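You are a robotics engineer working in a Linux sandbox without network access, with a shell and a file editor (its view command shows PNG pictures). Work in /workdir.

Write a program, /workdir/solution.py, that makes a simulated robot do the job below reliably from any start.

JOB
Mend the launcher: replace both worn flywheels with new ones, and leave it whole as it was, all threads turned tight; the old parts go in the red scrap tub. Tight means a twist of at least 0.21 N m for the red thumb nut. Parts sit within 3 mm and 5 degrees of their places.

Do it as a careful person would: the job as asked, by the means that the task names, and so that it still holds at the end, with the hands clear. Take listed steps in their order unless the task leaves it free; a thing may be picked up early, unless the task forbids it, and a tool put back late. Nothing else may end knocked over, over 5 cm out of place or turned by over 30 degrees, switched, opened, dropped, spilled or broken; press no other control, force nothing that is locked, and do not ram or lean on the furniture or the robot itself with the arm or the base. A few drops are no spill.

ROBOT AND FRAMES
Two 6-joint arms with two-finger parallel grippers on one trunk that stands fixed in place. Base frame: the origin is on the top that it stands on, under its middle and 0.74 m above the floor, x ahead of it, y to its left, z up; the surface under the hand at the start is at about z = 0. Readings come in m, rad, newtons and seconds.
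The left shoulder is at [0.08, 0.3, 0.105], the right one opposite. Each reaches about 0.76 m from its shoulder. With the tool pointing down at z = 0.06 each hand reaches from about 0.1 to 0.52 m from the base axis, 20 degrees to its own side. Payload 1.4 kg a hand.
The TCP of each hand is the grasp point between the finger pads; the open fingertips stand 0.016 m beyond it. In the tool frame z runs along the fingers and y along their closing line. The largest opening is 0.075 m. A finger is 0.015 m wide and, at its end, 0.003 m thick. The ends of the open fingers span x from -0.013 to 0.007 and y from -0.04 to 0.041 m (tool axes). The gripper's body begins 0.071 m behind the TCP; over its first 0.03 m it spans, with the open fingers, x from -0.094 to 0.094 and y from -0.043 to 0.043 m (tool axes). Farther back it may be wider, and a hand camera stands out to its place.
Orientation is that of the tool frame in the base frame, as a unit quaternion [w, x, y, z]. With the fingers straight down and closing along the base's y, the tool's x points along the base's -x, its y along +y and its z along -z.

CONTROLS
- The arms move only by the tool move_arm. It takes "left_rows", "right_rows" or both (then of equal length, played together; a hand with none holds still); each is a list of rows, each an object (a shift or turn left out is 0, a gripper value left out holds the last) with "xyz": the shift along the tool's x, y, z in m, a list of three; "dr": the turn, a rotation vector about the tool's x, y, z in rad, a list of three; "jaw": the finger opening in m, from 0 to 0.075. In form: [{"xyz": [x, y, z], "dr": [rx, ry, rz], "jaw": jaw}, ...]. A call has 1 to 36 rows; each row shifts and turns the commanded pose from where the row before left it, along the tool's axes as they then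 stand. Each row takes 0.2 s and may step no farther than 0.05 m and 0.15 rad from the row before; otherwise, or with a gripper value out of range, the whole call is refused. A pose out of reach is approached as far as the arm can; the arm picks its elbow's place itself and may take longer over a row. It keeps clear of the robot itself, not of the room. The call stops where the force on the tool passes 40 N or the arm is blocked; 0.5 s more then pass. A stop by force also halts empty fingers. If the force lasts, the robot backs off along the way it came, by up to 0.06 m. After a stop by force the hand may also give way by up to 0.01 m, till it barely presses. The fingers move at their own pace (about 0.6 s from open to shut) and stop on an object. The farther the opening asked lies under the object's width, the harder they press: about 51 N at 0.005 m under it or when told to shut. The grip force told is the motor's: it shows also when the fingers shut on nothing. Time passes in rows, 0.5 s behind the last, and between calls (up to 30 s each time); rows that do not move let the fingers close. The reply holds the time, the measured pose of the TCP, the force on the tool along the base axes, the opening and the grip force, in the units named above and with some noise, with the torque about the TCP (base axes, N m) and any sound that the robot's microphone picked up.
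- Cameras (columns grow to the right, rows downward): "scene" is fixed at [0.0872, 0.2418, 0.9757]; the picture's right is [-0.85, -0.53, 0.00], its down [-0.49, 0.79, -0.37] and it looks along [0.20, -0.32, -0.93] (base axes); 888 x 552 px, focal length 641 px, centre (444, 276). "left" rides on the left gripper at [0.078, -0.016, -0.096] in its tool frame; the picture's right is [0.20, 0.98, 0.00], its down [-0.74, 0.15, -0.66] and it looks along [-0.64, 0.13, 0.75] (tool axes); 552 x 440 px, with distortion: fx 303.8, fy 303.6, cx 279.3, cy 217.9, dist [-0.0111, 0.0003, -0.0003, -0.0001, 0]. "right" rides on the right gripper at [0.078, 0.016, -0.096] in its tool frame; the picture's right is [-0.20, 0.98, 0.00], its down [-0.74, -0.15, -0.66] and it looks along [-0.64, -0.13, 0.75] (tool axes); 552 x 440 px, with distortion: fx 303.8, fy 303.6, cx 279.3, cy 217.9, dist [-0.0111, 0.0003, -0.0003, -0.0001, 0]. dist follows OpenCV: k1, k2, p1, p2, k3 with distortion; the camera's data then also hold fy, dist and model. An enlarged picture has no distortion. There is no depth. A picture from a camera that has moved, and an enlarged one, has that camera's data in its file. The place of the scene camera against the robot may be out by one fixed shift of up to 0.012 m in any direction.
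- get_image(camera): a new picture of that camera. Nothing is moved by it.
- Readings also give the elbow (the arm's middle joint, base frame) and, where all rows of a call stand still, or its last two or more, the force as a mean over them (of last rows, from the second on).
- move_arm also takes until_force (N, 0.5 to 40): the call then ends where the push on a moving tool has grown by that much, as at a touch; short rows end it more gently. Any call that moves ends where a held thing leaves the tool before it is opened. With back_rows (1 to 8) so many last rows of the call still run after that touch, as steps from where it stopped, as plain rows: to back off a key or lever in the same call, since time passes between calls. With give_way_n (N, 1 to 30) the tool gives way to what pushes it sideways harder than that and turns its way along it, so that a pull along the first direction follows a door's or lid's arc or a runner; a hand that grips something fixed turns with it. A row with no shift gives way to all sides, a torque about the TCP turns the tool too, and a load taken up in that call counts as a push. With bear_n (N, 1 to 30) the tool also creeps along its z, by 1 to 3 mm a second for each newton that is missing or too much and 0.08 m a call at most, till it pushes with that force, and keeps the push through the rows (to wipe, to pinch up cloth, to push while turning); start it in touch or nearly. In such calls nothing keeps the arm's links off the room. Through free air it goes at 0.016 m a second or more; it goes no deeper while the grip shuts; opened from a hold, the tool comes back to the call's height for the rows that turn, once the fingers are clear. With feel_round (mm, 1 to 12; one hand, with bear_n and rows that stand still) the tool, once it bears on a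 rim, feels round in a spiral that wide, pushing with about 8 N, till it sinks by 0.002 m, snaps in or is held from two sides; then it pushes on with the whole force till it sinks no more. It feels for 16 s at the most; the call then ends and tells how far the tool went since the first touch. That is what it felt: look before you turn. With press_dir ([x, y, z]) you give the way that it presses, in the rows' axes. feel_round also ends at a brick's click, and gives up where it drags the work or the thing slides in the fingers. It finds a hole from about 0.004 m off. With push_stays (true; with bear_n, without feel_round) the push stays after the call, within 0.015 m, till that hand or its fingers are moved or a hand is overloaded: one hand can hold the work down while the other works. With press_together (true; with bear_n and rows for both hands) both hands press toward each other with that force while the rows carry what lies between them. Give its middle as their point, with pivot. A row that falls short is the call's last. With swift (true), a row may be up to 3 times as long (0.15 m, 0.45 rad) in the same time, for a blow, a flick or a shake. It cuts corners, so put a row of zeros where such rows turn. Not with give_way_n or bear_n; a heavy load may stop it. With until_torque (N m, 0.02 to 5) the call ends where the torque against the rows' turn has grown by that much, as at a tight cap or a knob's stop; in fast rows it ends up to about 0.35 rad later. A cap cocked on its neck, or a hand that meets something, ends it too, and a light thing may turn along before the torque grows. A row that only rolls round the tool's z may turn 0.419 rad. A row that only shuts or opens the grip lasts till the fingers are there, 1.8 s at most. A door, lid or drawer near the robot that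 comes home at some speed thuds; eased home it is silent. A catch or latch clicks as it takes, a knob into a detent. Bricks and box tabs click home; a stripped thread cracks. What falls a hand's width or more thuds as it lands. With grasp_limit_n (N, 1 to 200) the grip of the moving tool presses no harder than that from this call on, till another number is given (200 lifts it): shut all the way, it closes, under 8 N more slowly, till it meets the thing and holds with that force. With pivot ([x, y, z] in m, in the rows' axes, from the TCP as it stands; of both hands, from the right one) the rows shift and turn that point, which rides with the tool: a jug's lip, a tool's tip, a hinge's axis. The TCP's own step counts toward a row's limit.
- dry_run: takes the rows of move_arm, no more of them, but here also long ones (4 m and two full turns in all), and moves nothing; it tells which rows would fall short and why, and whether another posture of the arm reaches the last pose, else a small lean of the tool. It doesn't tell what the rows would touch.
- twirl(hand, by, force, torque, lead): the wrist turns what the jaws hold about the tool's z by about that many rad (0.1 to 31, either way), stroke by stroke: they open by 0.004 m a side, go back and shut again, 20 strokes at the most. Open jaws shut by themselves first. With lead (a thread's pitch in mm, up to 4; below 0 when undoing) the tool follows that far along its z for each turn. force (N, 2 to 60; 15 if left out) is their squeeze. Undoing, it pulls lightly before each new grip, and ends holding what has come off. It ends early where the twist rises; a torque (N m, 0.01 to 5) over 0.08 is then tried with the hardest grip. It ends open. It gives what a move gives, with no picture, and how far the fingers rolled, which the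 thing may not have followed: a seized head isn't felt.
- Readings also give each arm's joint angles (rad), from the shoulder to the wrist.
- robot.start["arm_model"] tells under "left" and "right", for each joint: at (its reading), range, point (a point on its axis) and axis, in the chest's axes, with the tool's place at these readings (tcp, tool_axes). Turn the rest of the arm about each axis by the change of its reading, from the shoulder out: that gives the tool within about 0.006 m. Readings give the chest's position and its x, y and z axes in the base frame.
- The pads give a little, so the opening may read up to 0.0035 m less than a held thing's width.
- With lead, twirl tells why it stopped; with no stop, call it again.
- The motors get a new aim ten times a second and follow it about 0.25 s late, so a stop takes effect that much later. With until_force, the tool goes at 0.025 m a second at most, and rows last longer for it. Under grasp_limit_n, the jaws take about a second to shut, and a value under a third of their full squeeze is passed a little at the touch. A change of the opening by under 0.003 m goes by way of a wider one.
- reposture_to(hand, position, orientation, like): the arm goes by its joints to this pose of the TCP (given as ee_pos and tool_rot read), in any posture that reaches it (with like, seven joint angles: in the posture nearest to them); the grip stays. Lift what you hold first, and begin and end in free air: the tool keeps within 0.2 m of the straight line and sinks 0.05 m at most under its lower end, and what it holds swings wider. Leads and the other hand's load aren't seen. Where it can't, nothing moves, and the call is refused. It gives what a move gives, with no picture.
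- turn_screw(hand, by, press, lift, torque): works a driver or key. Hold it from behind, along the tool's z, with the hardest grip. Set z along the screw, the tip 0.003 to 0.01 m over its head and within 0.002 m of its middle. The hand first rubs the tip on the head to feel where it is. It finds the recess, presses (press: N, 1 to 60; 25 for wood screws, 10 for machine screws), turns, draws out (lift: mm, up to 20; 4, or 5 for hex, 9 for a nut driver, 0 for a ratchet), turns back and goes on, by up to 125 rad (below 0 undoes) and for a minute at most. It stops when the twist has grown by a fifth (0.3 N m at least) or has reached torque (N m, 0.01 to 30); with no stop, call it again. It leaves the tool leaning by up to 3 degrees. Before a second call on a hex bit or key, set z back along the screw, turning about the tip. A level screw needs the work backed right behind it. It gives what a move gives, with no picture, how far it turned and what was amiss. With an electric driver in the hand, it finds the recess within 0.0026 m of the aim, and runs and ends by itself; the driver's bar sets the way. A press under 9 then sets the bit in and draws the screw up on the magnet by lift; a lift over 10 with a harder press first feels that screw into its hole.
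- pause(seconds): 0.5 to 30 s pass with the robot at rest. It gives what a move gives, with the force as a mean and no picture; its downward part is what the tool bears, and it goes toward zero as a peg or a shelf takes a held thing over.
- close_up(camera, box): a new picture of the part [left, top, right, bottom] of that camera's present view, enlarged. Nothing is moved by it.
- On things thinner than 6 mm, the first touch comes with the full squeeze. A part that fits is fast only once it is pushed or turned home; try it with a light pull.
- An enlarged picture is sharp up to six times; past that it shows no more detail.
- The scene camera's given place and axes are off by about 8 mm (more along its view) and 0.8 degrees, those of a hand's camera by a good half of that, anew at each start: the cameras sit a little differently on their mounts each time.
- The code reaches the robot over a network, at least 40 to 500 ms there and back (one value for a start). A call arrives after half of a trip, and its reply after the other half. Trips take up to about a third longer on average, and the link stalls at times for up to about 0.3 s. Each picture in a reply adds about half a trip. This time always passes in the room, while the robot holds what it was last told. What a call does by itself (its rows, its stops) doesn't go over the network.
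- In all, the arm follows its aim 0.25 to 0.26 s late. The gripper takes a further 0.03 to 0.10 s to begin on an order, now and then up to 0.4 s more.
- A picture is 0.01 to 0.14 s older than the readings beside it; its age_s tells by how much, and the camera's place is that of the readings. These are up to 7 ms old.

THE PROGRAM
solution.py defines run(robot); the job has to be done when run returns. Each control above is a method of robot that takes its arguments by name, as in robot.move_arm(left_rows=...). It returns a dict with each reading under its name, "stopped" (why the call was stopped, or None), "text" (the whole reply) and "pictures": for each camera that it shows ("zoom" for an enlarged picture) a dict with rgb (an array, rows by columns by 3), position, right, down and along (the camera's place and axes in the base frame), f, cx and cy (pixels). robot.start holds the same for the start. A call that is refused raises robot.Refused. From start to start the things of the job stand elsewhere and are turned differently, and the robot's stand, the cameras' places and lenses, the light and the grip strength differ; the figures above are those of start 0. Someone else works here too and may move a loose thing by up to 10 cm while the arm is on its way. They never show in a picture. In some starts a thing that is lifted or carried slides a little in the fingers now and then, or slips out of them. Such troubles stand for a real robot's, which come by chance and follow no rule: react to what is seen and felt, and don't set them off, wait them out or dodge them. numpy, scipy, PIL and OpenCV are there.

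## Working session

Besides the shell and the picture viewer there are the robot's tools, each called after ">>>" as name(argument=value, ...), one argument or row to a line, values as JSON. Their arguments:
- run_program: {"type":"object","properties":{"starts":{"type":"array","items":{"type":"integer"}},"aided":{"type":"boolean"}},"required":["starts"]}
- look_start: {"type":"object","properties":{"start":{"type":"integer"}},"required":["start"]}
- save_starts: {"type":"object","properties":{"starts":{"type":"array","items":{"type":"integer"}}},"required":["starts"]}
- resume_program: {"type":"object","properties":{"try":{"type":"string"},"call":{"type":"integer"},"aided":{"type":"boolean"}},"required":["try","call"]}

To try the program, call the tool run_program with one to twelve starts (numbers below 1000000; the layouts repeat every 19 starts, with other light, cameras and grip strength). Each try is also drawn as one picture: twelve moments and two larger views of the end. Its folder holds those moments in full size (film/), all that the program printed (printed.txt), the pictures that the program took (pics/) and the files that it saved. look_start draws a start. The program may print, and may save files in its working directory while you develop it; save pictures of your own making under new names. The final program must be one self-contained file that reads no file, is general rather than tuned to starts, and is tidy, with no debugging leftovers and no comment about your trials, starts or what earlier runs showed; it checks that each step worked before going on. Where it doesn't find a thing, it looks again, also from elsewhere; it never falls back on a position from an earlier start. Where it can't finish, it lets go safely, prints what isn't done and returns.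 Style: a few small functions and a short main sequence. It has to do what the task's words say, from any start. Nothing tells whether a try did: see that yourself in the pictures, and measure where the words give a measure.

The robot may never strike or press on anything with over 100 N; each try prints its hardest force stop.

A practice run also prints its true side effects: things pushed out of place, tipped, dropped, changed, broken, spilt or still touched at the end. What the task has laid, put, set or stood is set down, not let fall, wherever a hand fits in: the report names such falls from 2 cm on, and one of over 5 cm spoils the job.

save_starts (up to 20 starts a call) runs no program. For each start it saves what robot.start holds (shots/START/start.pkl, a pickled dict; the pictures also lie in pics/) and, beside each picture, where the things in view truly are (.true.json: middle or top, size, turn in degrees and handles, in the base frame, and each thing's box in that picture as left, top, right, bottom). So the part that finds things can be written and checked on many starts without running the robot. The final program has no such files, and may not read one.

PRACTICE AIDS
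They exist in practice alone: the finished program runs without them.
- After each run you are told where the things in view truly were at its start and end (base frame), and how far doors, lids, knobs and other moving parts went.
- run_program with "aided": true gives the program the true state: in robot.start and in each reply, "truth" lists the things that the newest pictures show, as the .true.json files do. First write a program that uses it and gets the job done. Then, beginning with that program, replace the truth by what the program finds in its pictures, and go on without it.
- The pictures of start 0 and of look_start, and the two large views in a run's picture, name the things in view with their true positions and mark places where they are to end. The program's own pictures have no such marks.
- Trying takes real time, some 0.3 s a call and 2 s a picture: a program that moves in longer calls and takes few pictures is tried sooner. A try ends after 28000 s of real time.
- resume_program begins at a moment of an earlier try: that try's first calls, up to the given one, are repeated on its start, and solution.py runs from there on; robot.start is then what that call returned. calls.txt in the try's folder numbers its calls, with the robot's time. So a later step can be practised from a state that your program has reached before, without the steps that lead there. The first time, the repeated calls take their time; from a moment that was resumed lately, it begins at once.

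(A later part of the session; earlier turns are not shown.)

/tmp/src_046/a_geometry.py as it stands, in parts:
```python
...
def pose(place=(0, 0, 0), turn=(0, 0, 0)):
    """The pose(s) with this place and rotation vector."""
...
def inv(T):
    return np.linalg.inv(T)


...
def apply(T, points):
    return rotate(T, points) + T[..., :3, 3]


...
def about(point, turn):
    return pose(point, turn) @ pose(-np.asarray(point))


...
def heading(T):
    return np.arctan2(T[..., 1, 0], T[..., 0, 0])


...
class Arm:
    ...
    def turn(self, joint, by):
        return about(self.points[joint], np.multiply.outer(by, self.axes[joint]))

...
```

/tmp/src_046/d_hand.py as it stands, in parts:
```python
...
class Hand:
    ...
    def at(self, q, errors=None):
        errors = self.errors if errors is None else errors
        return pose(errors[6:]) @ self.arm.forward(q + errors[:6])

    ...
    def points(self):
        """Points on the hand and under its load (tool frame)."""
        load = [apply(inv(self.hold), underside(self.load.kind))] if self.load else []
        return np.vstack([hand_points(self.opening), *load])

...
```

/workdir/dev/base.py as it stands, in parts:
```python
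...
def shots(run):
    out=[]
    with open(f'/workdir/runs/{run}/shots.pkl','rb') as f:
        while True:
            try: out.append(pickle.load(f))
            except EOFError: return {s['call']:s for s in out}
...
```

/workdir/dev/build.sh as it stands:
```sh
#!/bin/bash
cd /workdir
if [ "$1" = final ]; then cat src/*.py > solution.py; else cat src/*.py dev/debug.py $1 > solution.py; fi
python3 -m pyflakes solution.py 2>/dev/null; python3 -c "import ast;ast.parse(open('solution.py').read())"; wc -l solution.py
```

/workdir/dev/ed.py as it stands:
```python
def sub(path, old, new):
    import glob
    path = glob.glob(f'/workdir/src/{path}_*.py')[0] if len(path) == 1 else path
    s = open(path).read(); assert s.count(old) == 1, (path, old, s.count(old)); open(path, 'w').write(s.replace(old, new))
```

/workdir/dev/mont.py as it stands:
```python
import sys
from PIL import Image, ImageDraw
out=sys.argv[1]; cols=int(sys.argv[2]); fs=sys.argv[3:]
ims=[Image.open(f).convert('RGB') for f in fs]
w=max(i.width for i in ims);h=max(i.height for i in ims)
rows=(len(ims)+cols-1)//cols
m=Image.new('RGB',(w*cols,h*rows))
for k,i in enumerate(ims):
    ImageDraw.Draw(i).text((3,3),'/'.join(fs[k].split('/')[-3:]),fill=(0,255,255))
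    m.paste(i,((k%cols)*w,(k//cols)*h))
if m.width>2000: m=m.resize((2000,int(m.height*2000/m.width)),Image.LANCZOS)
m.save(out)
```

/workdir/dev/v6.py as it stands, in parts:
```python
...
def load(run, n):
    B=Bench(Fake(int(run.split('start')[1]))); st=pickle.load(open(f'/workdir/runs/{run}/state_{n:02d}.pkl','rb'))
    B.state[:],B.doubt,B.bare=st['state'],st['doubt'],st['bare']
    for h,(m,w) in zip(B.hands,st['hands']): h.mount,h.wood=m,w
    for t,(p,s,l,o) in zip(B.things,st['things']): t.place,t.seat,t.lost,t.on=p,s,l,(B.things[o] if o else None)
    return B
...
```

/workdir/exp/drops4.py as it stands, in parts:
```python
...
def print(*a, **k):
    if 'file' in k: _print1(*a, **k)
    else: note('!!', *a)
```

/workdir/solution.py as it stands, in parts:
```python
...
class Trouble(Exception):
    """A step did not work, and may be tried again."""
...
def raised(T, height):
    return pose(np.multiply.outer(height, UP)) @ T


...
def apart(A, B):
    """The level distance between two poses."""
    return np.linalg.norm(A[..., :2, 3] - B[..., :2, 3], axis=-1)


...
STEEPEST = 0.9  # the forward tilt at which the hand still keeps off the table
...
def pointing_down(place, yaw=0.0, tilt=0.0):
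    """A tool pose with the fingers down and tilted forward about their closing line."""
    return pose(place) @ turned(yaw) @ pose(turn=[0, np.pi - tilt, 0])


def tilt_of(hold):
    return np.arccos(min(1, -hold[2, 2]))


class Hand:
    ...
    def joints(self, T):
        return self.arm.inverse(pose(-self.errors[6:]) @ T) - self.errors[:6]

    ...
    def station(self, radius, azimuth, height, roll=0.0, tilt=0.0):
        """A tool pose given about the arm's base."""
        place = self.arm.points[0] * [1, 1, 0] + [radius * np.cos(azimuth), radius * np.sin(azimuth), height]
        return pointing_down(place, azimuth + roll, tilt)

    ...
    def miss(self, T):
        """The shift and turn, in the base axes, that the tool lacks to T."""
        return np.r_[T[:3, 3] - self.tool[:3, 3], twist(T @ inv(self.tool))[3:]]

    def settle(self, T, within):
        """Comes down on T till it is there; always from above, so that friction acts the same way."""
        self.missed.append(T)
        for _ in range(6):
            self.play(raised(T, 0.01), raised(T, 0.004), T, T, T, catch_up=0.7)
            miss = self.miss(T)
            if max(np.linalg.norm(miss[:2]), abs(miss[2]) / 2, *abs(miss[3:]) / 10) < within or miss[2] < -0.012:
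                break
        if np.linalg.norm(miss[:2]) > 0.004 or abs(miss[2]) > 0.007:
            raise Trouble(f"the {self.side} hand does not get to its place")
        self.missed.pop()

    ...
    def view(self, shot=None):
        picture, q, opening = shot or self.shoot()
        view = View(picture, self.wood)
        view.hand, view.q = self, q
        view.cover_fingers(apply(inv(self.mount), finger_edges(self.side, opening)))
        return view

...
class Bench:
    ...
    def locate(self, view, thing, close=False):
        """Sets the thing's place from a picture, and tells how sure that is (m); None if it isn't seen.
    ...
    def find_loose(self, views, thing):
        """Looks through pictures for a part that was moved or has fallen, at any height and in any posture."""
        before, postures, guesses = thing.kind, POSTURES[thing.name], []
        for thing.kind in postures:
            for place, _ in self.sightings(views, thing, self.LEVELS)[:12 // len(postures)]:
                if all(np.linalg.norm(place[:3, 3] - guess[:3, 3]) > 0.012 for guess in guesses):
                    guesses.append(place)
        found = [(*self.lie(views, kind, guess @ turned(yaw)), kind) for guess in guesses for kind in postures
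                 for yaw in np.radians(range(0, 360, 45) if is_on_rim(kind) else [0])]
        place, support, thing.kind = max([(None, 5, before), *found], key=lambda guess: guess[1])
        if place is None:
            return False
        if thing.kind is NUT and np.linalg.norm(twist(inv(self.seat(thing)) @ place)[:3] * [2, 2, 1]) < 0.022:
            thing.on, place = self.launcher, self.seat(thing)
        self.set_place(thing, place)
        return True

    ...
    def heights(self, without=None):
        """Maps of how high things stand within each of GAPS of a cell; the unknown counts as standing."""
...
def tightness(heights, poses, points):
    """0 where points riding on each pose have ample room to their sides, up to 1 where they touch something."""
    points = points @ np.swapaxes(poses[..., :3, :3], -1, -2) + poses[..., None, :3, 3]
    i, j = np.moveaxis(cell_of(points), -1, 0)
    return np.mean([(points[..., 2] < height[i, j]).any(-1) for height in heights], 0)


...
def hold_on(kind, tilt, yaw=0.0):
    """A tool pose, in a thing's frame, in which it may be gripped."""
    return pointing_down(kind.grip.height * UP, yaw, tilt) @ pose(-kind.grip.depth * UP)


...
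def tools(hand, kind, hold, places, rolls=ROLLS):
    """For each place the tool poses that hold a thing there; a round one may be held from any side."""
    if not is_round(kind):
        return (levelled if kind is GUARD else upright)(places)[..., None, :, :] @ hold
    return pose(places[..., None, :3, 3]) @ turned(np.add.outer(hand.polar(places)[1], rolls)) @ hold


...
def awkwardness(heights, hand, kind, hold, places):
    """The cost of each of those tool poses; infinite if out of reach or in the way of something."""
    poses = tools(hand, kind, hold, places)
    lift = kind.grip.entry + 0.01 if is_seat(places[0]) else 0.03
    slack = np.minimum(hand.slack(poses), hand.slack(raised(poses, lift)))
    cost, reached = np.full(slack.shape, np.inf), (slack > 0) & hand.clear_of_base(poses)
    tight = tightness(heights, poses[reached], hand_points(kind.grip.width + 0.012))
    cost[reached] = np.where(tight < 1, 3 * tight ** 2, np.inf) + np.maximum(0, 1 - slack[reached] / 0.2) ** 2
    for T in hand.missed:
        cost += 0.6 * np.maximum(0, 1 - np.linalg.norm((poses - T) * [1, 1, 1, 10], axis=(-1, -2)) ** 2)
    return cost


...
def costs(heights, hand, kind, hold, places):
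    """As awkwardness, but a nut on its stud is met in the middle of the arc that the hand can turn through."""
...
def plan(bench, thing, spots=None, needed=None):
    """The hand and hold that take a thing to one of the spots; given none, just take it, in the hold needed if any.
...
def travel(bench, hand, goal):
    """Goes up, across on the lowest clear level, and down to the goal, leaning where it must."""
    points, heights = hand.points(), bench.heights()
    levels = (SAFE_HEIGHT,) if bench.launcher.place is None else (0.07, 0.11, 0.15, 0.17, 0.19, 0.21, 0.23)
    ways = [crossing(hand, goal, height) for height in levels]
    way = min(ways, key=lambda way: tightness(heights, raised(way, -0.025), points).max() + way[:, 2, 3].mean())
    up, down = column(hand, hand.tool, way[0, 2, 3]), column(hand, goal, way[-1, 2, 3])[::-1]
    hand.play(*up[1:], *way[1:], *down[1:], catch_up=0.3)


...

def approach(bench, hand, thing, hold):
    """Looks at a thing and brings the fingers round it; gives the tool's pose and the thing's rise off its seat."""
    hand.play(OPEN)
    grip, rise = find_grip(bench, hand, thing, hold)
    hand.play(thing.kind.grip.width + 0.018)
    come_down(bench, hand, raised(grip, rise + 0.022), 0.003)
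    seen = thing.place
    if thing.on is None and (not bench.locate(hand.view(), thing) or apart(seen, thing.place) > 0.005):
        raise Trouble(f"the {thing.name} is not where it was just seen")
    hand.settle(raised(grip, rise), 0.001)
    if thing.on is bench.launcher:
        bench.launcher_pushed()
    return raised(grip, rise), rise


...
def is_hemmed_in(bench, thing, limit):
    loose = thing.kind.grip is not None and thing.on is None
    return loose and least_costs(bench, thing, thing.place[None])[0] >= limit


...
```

```bash
cd /workdir; awk '/^\[278 /,/^\[306 /' runs/047_start47/notes.txt | grep -E 'locate|plan|!!' | cut -c1-170;  awk '/^\[158 /,/^\[161 /' runs/047_start47/notes.txt | cut -c1-200; awk '/^\[269 /,/^\[291 /' runs/047_start39/notes.txt | cut -c1-150; python3 dev/mont.py /tmp/a.png 2 $(ls runs/047_start47/fit_028[0-9]* runs/047_start47/fit_029[0-9]* | head -4); grep -n "def apart" -A4 src/a_*.py
```

```text
[278 619] !! FIND thumb nut True posture 0 {0: None, 1: None, 2: None} [162. 107.  17.] 0 0 None
[278 619]   plan thumb nut at [162.39 106.7   17.16] left tilt 0.2 relay False
[282 661]     locate thumb nut l282 20/40,15/37 sd=2.0 at [163.73 112.57  16.76] yaw -0.6 lean [0. 0.] d=[ 1.34  5.88 -0.4 ]
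[285 664]     locate thumb nut l285 0/47 sd=None at [163.73 112.57  16.76] yaw -0.6 lean [0. 0.] d=[-0.  0.  0.]
[285 664] !! Trying again: the thumb nut is not where it was just seen.
[287 667]   plan thumb nut at [163.73 112.57  16.76] left tilt 0.2 relay False
[290 675]     locate thumb nut l290 19/40,15/37 sd=None at [163.73 112.57  16.76] yaw -0.6 lean [0. 0.] d=[0. 0. 0.]
[292 678]     locate thumb nut l292 38/38,17/36 sd=1.0 at [163.45 113.61  15.39] yaw -0.5 lean [0. 0.] d=[-0.28  1.04 -1.37]
[296 684]     locate thumb nut l296 0/47 sd=None at [163.45 113.61  15.39] yaw -0.5 lean [0. 0.] d=[ 0. -0.  0.]
[296 684] !! Trying again: the thumb nut is not where it was just seen.
[298 687]   plan thumb nut at [163.45 113.61  15.39] left tilt 0.2 relay False
[301 694]     locate thumb nut l301 19/40,15/37 sd=None at [163.45 113.61  15.39] yaw -0.5 lean [0. 0.] d=[ 0. -0. -0.]
[303 697]     locate thumb nut l303 38/38,19/36 sd=0.9 at [163.31 113.39  14.64] yaw -0.2 lean [0. 0.] d=[-0.14 -0.23 -0.75]
[158 345]       r 11 at [ 183.7 -456.3  189.5] miss [ 0.6 -0.4  0.5] [ 0.  -0.2 -0.8] f [-0.8  1.3 -1.2] m 0.05 w 74.9 g 0.0
[158 345]   survey done 
[158 345] !! FIND thumb nut True posture 0 {0: None, 1: None, 2: None} [ 102. -134.   -0.] 0 0 None
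[158 345]   plan thumb nut at [ 102.22 -134.16   -0.08] left tilt 0.0 relay False
[158 345]   pick
[159 376]       l 1 at [184.8 456.9 189.8] miss [0. 0. 0.] [0. 0. 0.] f [-0.1 -0.1 -0.3] m 0.0 w 74.9 g 0.1
[160 380]       reply stopped in row 20 (left hand): the force on the tool passed its limit at 44 N (the readings are from after the stop); the commanded pose is now the measured one stopped in row 20
[160 380] !! Trying again: the left hand was stopped (stopped in row 20 (left hand): the force on the tool passed its limit at 44 N (the readings are from after the stop); the commanded pose is now th
[160 380]   make_safe
[161 382]       l 2 at [201.2 142.9 123.6] miss [ 2.1 -1.5  1.3] [ 0.5 -0.8 -0.2] f [ 0.6 -1.3  2.7] m 0.08 w 74.9 g 0.0
[269 651]       r 11 at [ 184.2 -456.3  190.7] miss [ 0.  -0.4 -0.7] [ 0.2  0.1 -0.4] f [ 0.7  0.2 -0.8] m 0.05 w 75.1 g 0.0
[269 651]   survey done 
[269 651] !! FIND thumb nut True posture 1 {0: None, 1: None, 2: None} [218.  23.  -1.] 33 0 None
[269 651]   turn_up
[269 651]   plan thumb nut at [218.47  22.92  -1.05] left tilt 0.7 relay False
[269 651]   pick
[270 682]       l 1 at [185.  456.9 189.4] miss [0. 0. 0.] [0. 0. 0.] f [ 0.3 -0.7  0.9] m 0.01 w 75.1 g 0.0
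[271 687]       l 17 at [226.2  26.2  74. ] miss [-2.5  0.1 -2.2] [0.4 0.2 0.1] f [ 1.3 -0.5  1.2] m 0.03 w 75.1 g 0.0
[272 687]     locate thumb nut l272 27/33,27/33 sd=1.3 at [217.88  21.24  -0.89] yaw 31.1 lean [0. 0.] d=[-0.59 -1.68  0.16]
[273 689]       l 1 at [226.5  26.1  72.8] miss [0. 0. 0.] [0. 0. 0.] f [ 0.6 -0.2  0.3] m 0.01 w 48.1 g 0.0
[274 691]       reply None the left forearm leant on something, up to 9 N
[274 691]       l 5 at [226.8  22.2  53.8] miss [-3.6  2.2 -9.9] [ 1.1  1.5 -0.4] f [ 0.9 -0.1  2.6] m 0.0 w 48.1 g 0.0
[275 693]       reply None the left forearm leant on something, up to 9 N
[275 693]       l 5 at [226.5  22.4  54. ] miss [ -3.3   2.  -10.1] [ 1.1  1.3 -0.2] f [-2.1  1.7  4.4] m 0.02 w 48.1 g 0.0
[276 694]       reply None the left forearm leant on something, up to 14 N
[276 694]       l 5 at [226.5  22.5  52.8] miss [-3.3  2.  -8.9] [ 1.1  1.4 -0.1] f [-3.2  3.   7.8] m -0.03 w 48.1 g 0.0
[277 696]       reply None the left forearm leant on something, up to 18 N
[277 696]       l 5 at [226.3  22.8  52.1] miss [-3.   1.7 -8.2] [1.1 1.6 0. ] f [-2.6  2.3  9. ] m -0.01 w 48.1 g 0.0
[278 698]       reply None the left forearm leant on something, up to 21 N
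[278 698]       l 5 at [226.   22.9  52.5] miss [-2.8  1.6 -8.5] [ 0.9  1.4 -0. ] f [-2.4  2.6  9.5] m -0.03 w 48.1 g 0.1
[279 700]       reply None the left forearm leant on something, up to 23 N
[279 700]       l 5 at [226.3  22.7  50. ] miss [-3.1  1.8 -6.1] [1.  1.5 0. ] f [-4.4  3.3 11.7] m -0.03 w 48.1 g 0.0
[280 700]     locate thumb nut l280 36/38,37/39 sd=1.2 at [215.97  21.1    0.53] yaw 30.0 lean [0. 0.] d=[-1.91 -0.14  1.42]
[281 702]       reply None the left forearm leant on something, up to 31 N | hardest press of base, trunk or arm so far: 31 N
[281 702]       l 5 at [230.4  19.3  40.9] miss [ -7.2   5.2 -18.9] [2.3 3.2 0.1] f [-6.8  4.4 16.4] m 0.03 w 48.1 g 0.1
[281 702] !! Trying again: the left hand does not get to its place.
[281 702]   make_safe
[282 704]       reply None the left forearm leant on something, up to 31 N | hardest press of base, trunk or arm so far: 31 N
[282 704]       l 2 at [231.1  18.5  39.7] miss [-0.8  0.8  1.1] [ 0.4  0.4 -0. ] f [-7.1  4.  16. ] m -0.02 w 59.9 g 0.1
[283 706]       reply None the left forearm leant on something, up to 30 N | hardest press of base, trunk or arm so far: 31 N
[283 706]       l 3 at [229.3  20.6  55.3] miss [ 1.1 -1.4 25.6] [-2.  -2.7  0.1] f [-4.1  2.1  7.8] m -0.03 w 75.1 g 0.0
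[283 706]   make_safe done <thumb 422 216 115 y-98 t0>
[283 706]   turn_up
[283 706]   plan thumb nut at [215.97  21.1    0.53] left tilt 0.7 relay False
[283 706]   pick
[284 707]       reply None the left forearm leant on something, up to 17 N | hardest press of base, trunk or arm so far: 31 N
[284 707]       l 1 at [229.3  20.5  55.3] miss [0. 0. 0.] [0. 0. 0.] f [-3.3  3.4  8.1] m 0.04 w 75.1 g 0.1
[285 710]       reply None the left forearm leant on something, up to 22 N | hardest press of base, trunk or arm so far: 31 N
[285 710]       l 8 at [213.7  27.6  66.3] miss [ 7.6 -3.4  7.1] [-2.1 -3.2 -0. ] f [-2.8  1.2 10.3] m -0.01 w 75.1 g 0.1
[286 710]     locate thumb nut l286 33/35,35/35 sd=1.3 at [216.37  21.25   1.5 ] yaw 30.1 lean [0. 0.] d=[0.39 0.15 0.96]
[287 712]       reply None the left forearm leant on something, up to 22 N | hardest press of base, trunk or arm so far: 31 N
[287 712]       l 1 at [213.8  27.8  65. ] miss [0. 0. 0.] [0. 0. 0.] f [-4.3  2.4 11.1] m 0.03 w 48.1 g 0.1
[288 713]       reply None the left forearm leant on something, up to 28 N | hardest press of base, trunk or arm so far: 31 N
[288 713]       l 5 at [219.   24.   53.8] miss [ 2.7  0.4 -7.5] [-0.1 -0.3  0.2] f [-5.8  3.8 13.8] m -0.01 w 48.1 g 0.0
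[289 715]       reply None the left forearm leant on something, up to 29 N | hardest press of base, trunk or arm so far: 31 N
[289 715]       l 5 at [222.7  22.4  48.9] miss [-1.   1.9 -2.6] [1.1 1.2 0.1] f [-6.5  3.2 13.8] m 0.02 w 48.1 g 0.0
[290 715]     locate thumb nut l290 36/39,36/39 sd=1.0 at [217.24  21.39   0.92] yaw 30.1 lean [0. 0.] d=[ 0.87  0.14 -0.57]
[291 718]       reply stopped in row 5 (left hand): the arm was blocked (forearm on something outside); the commanded pose is now the measured one the
91:def apart(A, B):
92-    """The level distance between two poses."""
93-    return np.linalg.norm(A[..., :2, 3] - B[..., :2, 3], axis=-1)
94-
95-
```

View /tmp/a.png

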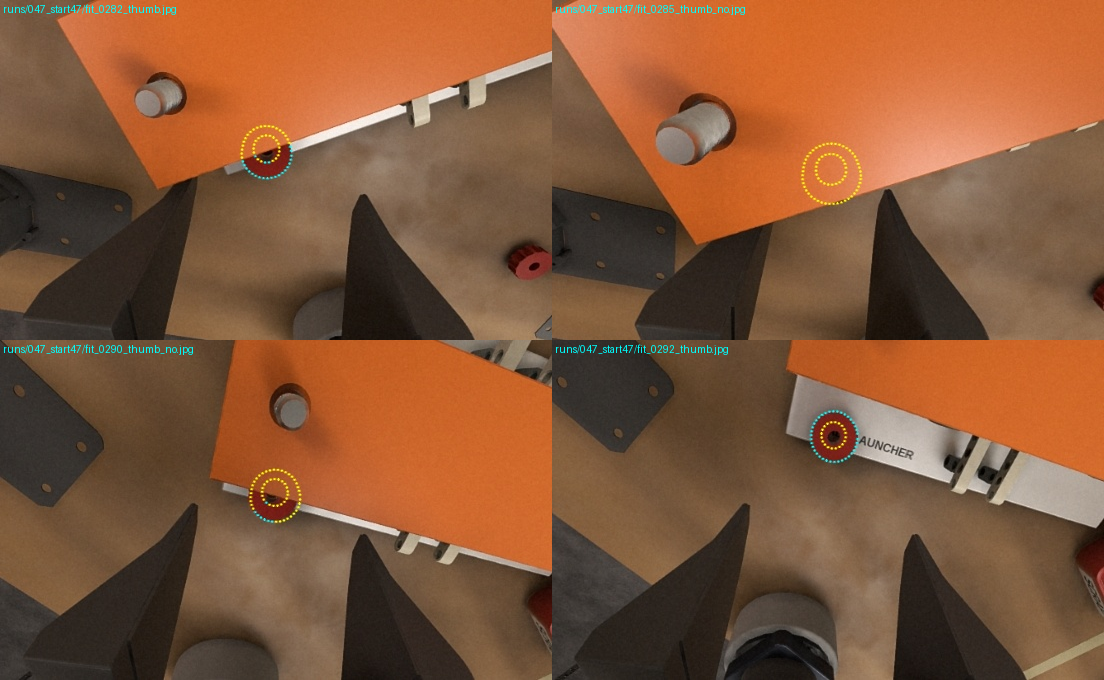

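```bash
cd /workdir; sed -n '/^class Arm/,$p' src/a_*.py; cat > dev/y4.py <<'E'
exec(open('/workdir/dev/v6.py').read().split("if __name__")[0])
B=load('047_start39',1);S=shots('047_start39');print(B.hands[0].arm.points,B.launcher.place[:3,3])
for c in (272,280,290):
    H=B.hands[0];H.errors[:]=S[c]['errors'];q=S[c]['shot'][1];print(c,q,H.at(q)[:3,3],np.degrees(heading(H.at(q))))
    A=H.arm;T=np.eye(4);out=[]
    for i in range(6):
        out.append(apply(T,A.points[i])); T=T@about(A.points[i],A.axes[i]*(q[i]-A.zero[i])) if hasattr(A,'zero') else T
    print(np.array(out))
E
python3 dev/y4.py
```

```text
class Arm:
    """Base turn, three parallel hinges and two wrist joints whose axes cross."""
    JOINTS = [0, 1, 3, 4, 5, 6]
    MARGIN = np.array([0.05, 0.05, 0.05, 0.06, 0.1, 0.08])
    LEAST_BEND = 0.55

    def __init__(self, start, side):
        model, chest = start["arm_model"][side], np.array(start["chest position"])
        self.at, limits, points, axes = (np.array(model[k])[self.JOINTS] for k in ("at", "range", "point", "axis"))
        self.low, self.high = limits[:, 0] + self.MARGIN, limits[:, 1] - self.MARGIN
        self.low[2] = self.LEAST_BEND
        self.points, self.axes = points + chest, axes / np.linalg.norm(axes, axis=1)[:, None]
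        self.tool = framed(model["tcp"] + chest, model["tool_axes"])
        self.wrist = self.points[5] + self.axes[5] * ((self.points[4] - self.points[5]) @ self.axes[5])

    def turn(self, joint, by):
        return about(self.points[joint], np.multiply.outer(by, self.axes[joint]))

    def forward(self, q):
        T = self.tool
        for joint in reversed(range(6)):
            T = self.turn(joint, q[..., joint] - self.at[joint]) @ T
        return T

    def inverse(self, T):
        """Joint angles for the tool pose(s) T, elbow up; the elbow is straight where T is too far."""
        (base, shoulder, elbow, hinge), (up, across, _, _, sway, roll) = self.points[:4], self.axes
        G = T @ inv(self.tool)
        q0 = angle(up, np.cross(across, UP), apply(G, self.wrist) - base)
        G = self.turn(0, -q0) @ G
        aim = rotate(G, roll)
        lean = np.arcsin(np.clip(aim @ across, -1, 1)) - np.arcsin(roll @ across)
        q4 = lean * np.sign(np.cross(sway, roll) @ across)
        pitch = angle(across, rotate(self.turn(4, q4), roll), aim)
        q5 = angle(roll, across, rotate(self.turn(4, -q4) @ self.turn(1, -pitch) @ G, across))
        span = apply(G, self.wrist) + rotate(self.turn(1, pitch), hinge - self.wrist) - shoulder
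        upper, fore = elbow - shoulder, hinge - elbow
        a, b = np.linalg.norm([upper, fore], axis=1)
        bend = (np.sum(span ** 2, -1) - a * a - b * b) / (2 * a * b)
        q2 = np.arccos(np.clip(bend, -1, 1)) - angle(across, upper, fore)
        q1 = angle(across, apply(self.turn(2, q2), hinge) - shoulder, span)
        return self.at + np.stack([q0, q1, q2, pitch - q1 - q2, q4, q5], -1)
[[0.06  0.3   0.064]
 [0.08  0.3   0.105]
 [0.192 0.299 0.344]
 [0.444 0.297 0.357]
 [0.482 0.297 0.282]
 [0.442 0.297 0.247]] [ 0.407  0.102 -0.001]
272 [0.611 0.443 1.753 1.245 0.976 1.025] [0.226 0.026 0.074] -147.06537875773503
[[0.06  0.3   0.064]
 [0.08  0.3   0.105]
 [0.192 0.299 0.344]
 [0.444 0.297 0.357]
 [0.482 0.297 0.282]
 [0.442 0.297 0.247]]
280 [0.627 0.489 1.778 1.163 0.989 0.999] [0.226 0.023 0.05 ] -150.27702697279292
[[0.06  0.3   0.064]
 [0.08  0.3   0.105]
 [0.192 0.299 0.344]
 [0.444 0.297 0.357]
 [0.482 0.297 0.282]
 [0.442 0.297 0.247]]
290 [0.635 0.496 1.778 1.169 0.987 0.986] [0.223 0.023 0.049] -151.1853149605057
[[0.06  0.3   0.064]
 [0.08  0.3   0.105]
 [0.192 0.299 0.344]
 [0.444 0.297 0.357]
 [0.482 0.297 0.282]
 [0.442 0.297 0.247]]
```

```bash
cd /workdir; cat > /tmp/e.py <<'E'
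exec(open('/workdir/dev/ed.py').read())
sub('a', '''    def inverse(self, T):
''', '''    def forearm_end(self, q):
        """The pose of the hinge at the end of the forearm."""
        T = pose(self.points[3])
        for joint in reversed(range(3)):
            T = self.turn(joint, q[..., joint] - self.at[joint]) @ T
        return T

    def inverse(self, T):
''')
E
python3 /tmp/e.py; cat > dev/y4.py <<'E'
exec(open('/workdir/dev/v6.py').read().split("if __name__")[0])
import re
for run in ('047_start39','047_start20'):
  B=load(run,1);S=shots(run)
  for c in [c for c in S if 270<c<300]:
    H=B.hands[0];q=S[c]['shot'][1];p=H.arm.forearm_end(q)[:3,3];print(c,H.at(q)[:3,3],p,apply(inv(B.launcher.place),p))
lo=[]
for run in ('033_start39','033_start42','033_start44','033_start46','033_start50','033_start55','033_start57','037_start62','037_start64'):
  B=load(run,1);S=shots(run)
  print(run,min(B.hands[s['side']=='right'].arm.forearm_end(s['shot'][1])[2,3] for s in S.values()))
E
python3 dev/y4.py
```

```text
272 [0.226 0.027 0.074] [0.36  0.09  0.249] [-0.02   0.045  0.249]
280 [0.226 0.023 0.05 ] [0.36  0.083 0.227] [-0.027  0.044  0.227]
286 [0.214 0.028 0.066] [0.363 0.075 0.234] [-0.033  0.04   0.235]
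290 [0.223 0.023 0.049] [0.359 0.08  0.225] [-0.03   0.045  0.225]
296 [0.221 0.025 0.073] [0.363 0.079 0.246] [-0.03   0.04   0.246]
271 [0.214 0.183 0.187] [0.183 0.172 0.432] [0.034 0.231 0.433]
273 [0.254 0.292 0.185] [0.238 0.263 0.431] [0.132 0.191 0.431]
277 [0.223 0.031 0.076] [0.371 0.074 0.249] [-0.035  0.031  0.25 ]
289 [0.215 0.039 0.071] [0.369 0.081 0.237] [-0.028  0.034  0.238]
297 [0.224 0.03  0.051] [0.364 0.083 0.226] [-0.027  0.039  0.226]
033_start39 0.318127779636164
033_start42 0.3239371430475095
033_start44 0.28598477311279225
033_start46 0.2795293517296822
033_start50 0.3217165085856341
033_start55 0.2636734575778702
033_start57 0.32077619913661565
037_start62 0.21768989251790766
037_start64 0.2137064627014923
```

```bash
cd /workdir; cat > /tmp/e.py <<'E'
exec(open('/workdir/dev/ed.py').read())
sub('a', '''    def forearm_end(self, q):
        """The pose of the hinge at the end of the forearm."""
        T = pose(self.points[3])
        for joint in reversed(range(3)):
            T = self.turn(joint, q[..., joint] - self.at[joint]) @ T
        return T

''', '')
sub('f', '''    for T in hand.missed:
        cost += 0.6 * np.maximum(0, 1 - np.linalg.norm((poses - T) * [1, 1, 1, 10], axis=(-1, -2)) ** 2)
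    return cost
''', '''    misses = sum(np.maximum(0, 1 - np.linalg.norm((poses - T) * [1, 1, 1, 10], axis=(-1, -2)) ** 2)
                 for T in hand.missed)
    return np.where(misses < 2.5, cost + 0.6 * misses, np.inf)
''')
sub('f', "infinite if out of reach or in the way of something.", "infinite if out of reach, in the way of something or often missed.")
sub('d', '''            if max(np.linalg.norm(miss[:2]), abs(miss[2]) / 2, *abs(miss[3:]) / 10) < within or miss[2] < -0.012:
                break
''', '''            blocked = miss[2] < -0.012 or "leant on" in self.text
            if blocked or max(np.linalg.norm(miss[:2]), abs(miss[2]) / 2, *abs(miss[3:]) / 10) < within:
                break
''')
sub('g', '''    way = min(ways, key=lambda way: tightness(heights, raised(way, -0.025), points).max() + way[:, 2, 3].mean())
''', '''    tight = [tightness(heights, raised(way, -0.025), points) for way in ways]
    way = ways[np.argmin([t.max() + np.mean(t == 1) + way[:, 2, 3].mean() for way, t in zip(ways, tight)])]
''')
sub('e', '''        place, support, thing.kind = max(''', '''        found = [guess for guess in found if guess[0][2, 3] < 0.045 or apart(guess[0], self.launcher.place) < 0.16]
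        place, support, thing.kind = max(''')
sub('h', '''    seen = thing.place
    if thing.on is None and (not bench.locate(hand.view(), thing) or apart(seen, thing.place) > 0.005):
        raise Trouble(f"the {thing.name} is not where it was just seen")
''', '''    if thing.on is None and not is_still_there(bench, hand, thing):
        raise Trouble(f"the {thing.name} is not where it was just seen")
''')
sub('h', '''def approach(bench''', '''def is_still_there(bench, hand, thing):
    """A last look at a loose thing from right over it; the launcher may hide one that lies at its foot."""
    before = thing.place
    if bench.locate(hand.view(), thing):
        return apart(before, thing.place) < 0.005
    return (abs((inv(bench.launcher.place) @ before)[:2, 3]) < (0.16, 0.09)).all()


def approach(bench''')
E
python3 /tmp/e.py; diff -r /tmp/src_046 src | grep -c '^[<>]'; dev/build.sh final; awk 'length>120' solution.py; python3 -m pyflakes solution.py 2>&1 | head
cat > dev/y5.py <<'E'
exec(open('/workdir/dev/v6.py').read().split("if __name__")[0])
def views(B,S,c0,c1): return [B.hands[s['side']=='right'].view(s['shot']) for c,s in S.items() if c0<c<=c1]
if sys.argv[1]=='a':
    B=load('047_start44',1);S=shots('047_start44');n=[t for t in B.nuts if t.place[1,3]<0][0];n.on=None;n.place=pose([0.236,-0.077,0]);n.lost=True
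    for c0,c1 in ((109,152),(206,246)):
        print(B.find_loose(views(B,S,c0,c1),n),n.place[:3,3],flush=True)
else:
    B=load('047_start39',1);S=shots('047_start39');n=[t for t in B.nuts if t.place[1,3]<0.1][0];n.on=None;n.place=pose([0.236,0,0]);n.lost=True
    print(B.find_loose(views(B,S,226,269),n),n.place[:3,3],n.kind.lying is not None)
    for k in range(5):
        H,hold,stops=plan(B,n,None,hold_on(n.kind,STEEPEST-np.pi/2));print(H.side,tilt_of(hold),stops is not None and stops[:3,:2,3],is_hemmed_in(B,n,2),flush=True)
        c=costs(B.heights(n),H,n.kind,hold,n.place[None]);H.missed.append(raised(tools(H,n.kind,hold,n.place)[c.argmin()],0.022))
    H=B.hands[0];H.q=H.joints(H.station(0.2,0.9,0.19));H.play=lambda *s,**k:print(len(s),np.array([T[2,3] for T in s]))
    B=load('047_start47',1);H=B.hands[0];H.q=H.joints(H.station(0.2,0.9,0.19));H.play=lambda *s,**k:print(len(s),np.array([T[2,3] for T in s]))
    travel(B,H,pointing_down([0.102,-0.134,0.07],-1.0));travel(B,H,pointing_down([0.42,0.24,0.07],0))
E
python3 dev/y5.py a & python3 dev/y5.py b; wait; python3 dev/p1.py 3 18
```

```text
63
1583 solution.py
python3.13: No module named pyflakes
True [0.219 0.024 0.002] True
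left 0.6707963267948968 False False
left 0.6707963267948968 False False
left 0.6707963267948968 False False
left 0.0 [[ 0.12  -0.1  ]
 [ 0.12  -0.075]
 [ 0.12   0.125]] False
False [ 0.236 -0.077  0.   ]
right 0.0 [[ 0.12  -0.1  ]
 [ 0.12  -0.075]
 [ 0.12   0.1  ]] False
26 [0.189 0.188 0.187 0.186 0.185 0.185 0.184 0.183 0.182 0.181 0.18  0.179 0.178 0.177 0.176 0.175 0.175 0.174 0.173 0.172 0.171 0.17  0.145 0.12  0.095 0.07 ]
10 [0.178 0.166 0.154 0.142 0.13  0.118 0.106 0.094 0.082 0.07 ]
True [ 0.148 -0.162  0.003]
3 tR2(1.2,0.2) tR2(1.5,0.3) gR0(0.7,0.4) wR0(0.0,2.1) wR1(0.0,1.9) nR0(0.0,0.5) nR0(0.0,0.7) gR0(0.0,1.1) tR2(0.0,1.5) tR2(0.0,1.8) 21
18 tL1(1.5,0.2) tR1(1.4,0.2) gL0(0.6,0.3) wR3(0.0,2.8) wR1(0.0,1.9) nL1(0.6,0.5) nL1(1.0,0.5) gL0(0.0,0.9) tL1(0.0,1.7) tR1(0.0,1.6) 13
```

```bash
cd /workdir; cp solution.py /tmp/final_048.py; cp -r src /tmp/src_048; python3 -c "import ast;ast.parse(open('solution.py').read())"; head -30 solution.py
```

```text
"""Mend the launcher: nuts and guard off, worn wheels to the tub, new wheels on, guard and nuts back.

Poses are 4x4 matrices in the base frame; lengths are in m, angles in rad.
"""
from collections import namedtuple
from contextlib import suppress

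import cv2
import numpy as np
from scipy.spatial.transform import Rotation

UP = np.array([0.0, 0.0, 1.0])


class Trouble(Exception):
    """A step did not work, and may be tried again."""


class Stopped(Trouble):
    """A move ended early."""


class GiveUp(Exception):
    """The job cannot be finished."""


# ---------------------------------------------------------------- poses

def pose(place=(0, 0, 0), turn=(0, 0, 0)):
    """The pose(s) with this place and rotation vector."""
```

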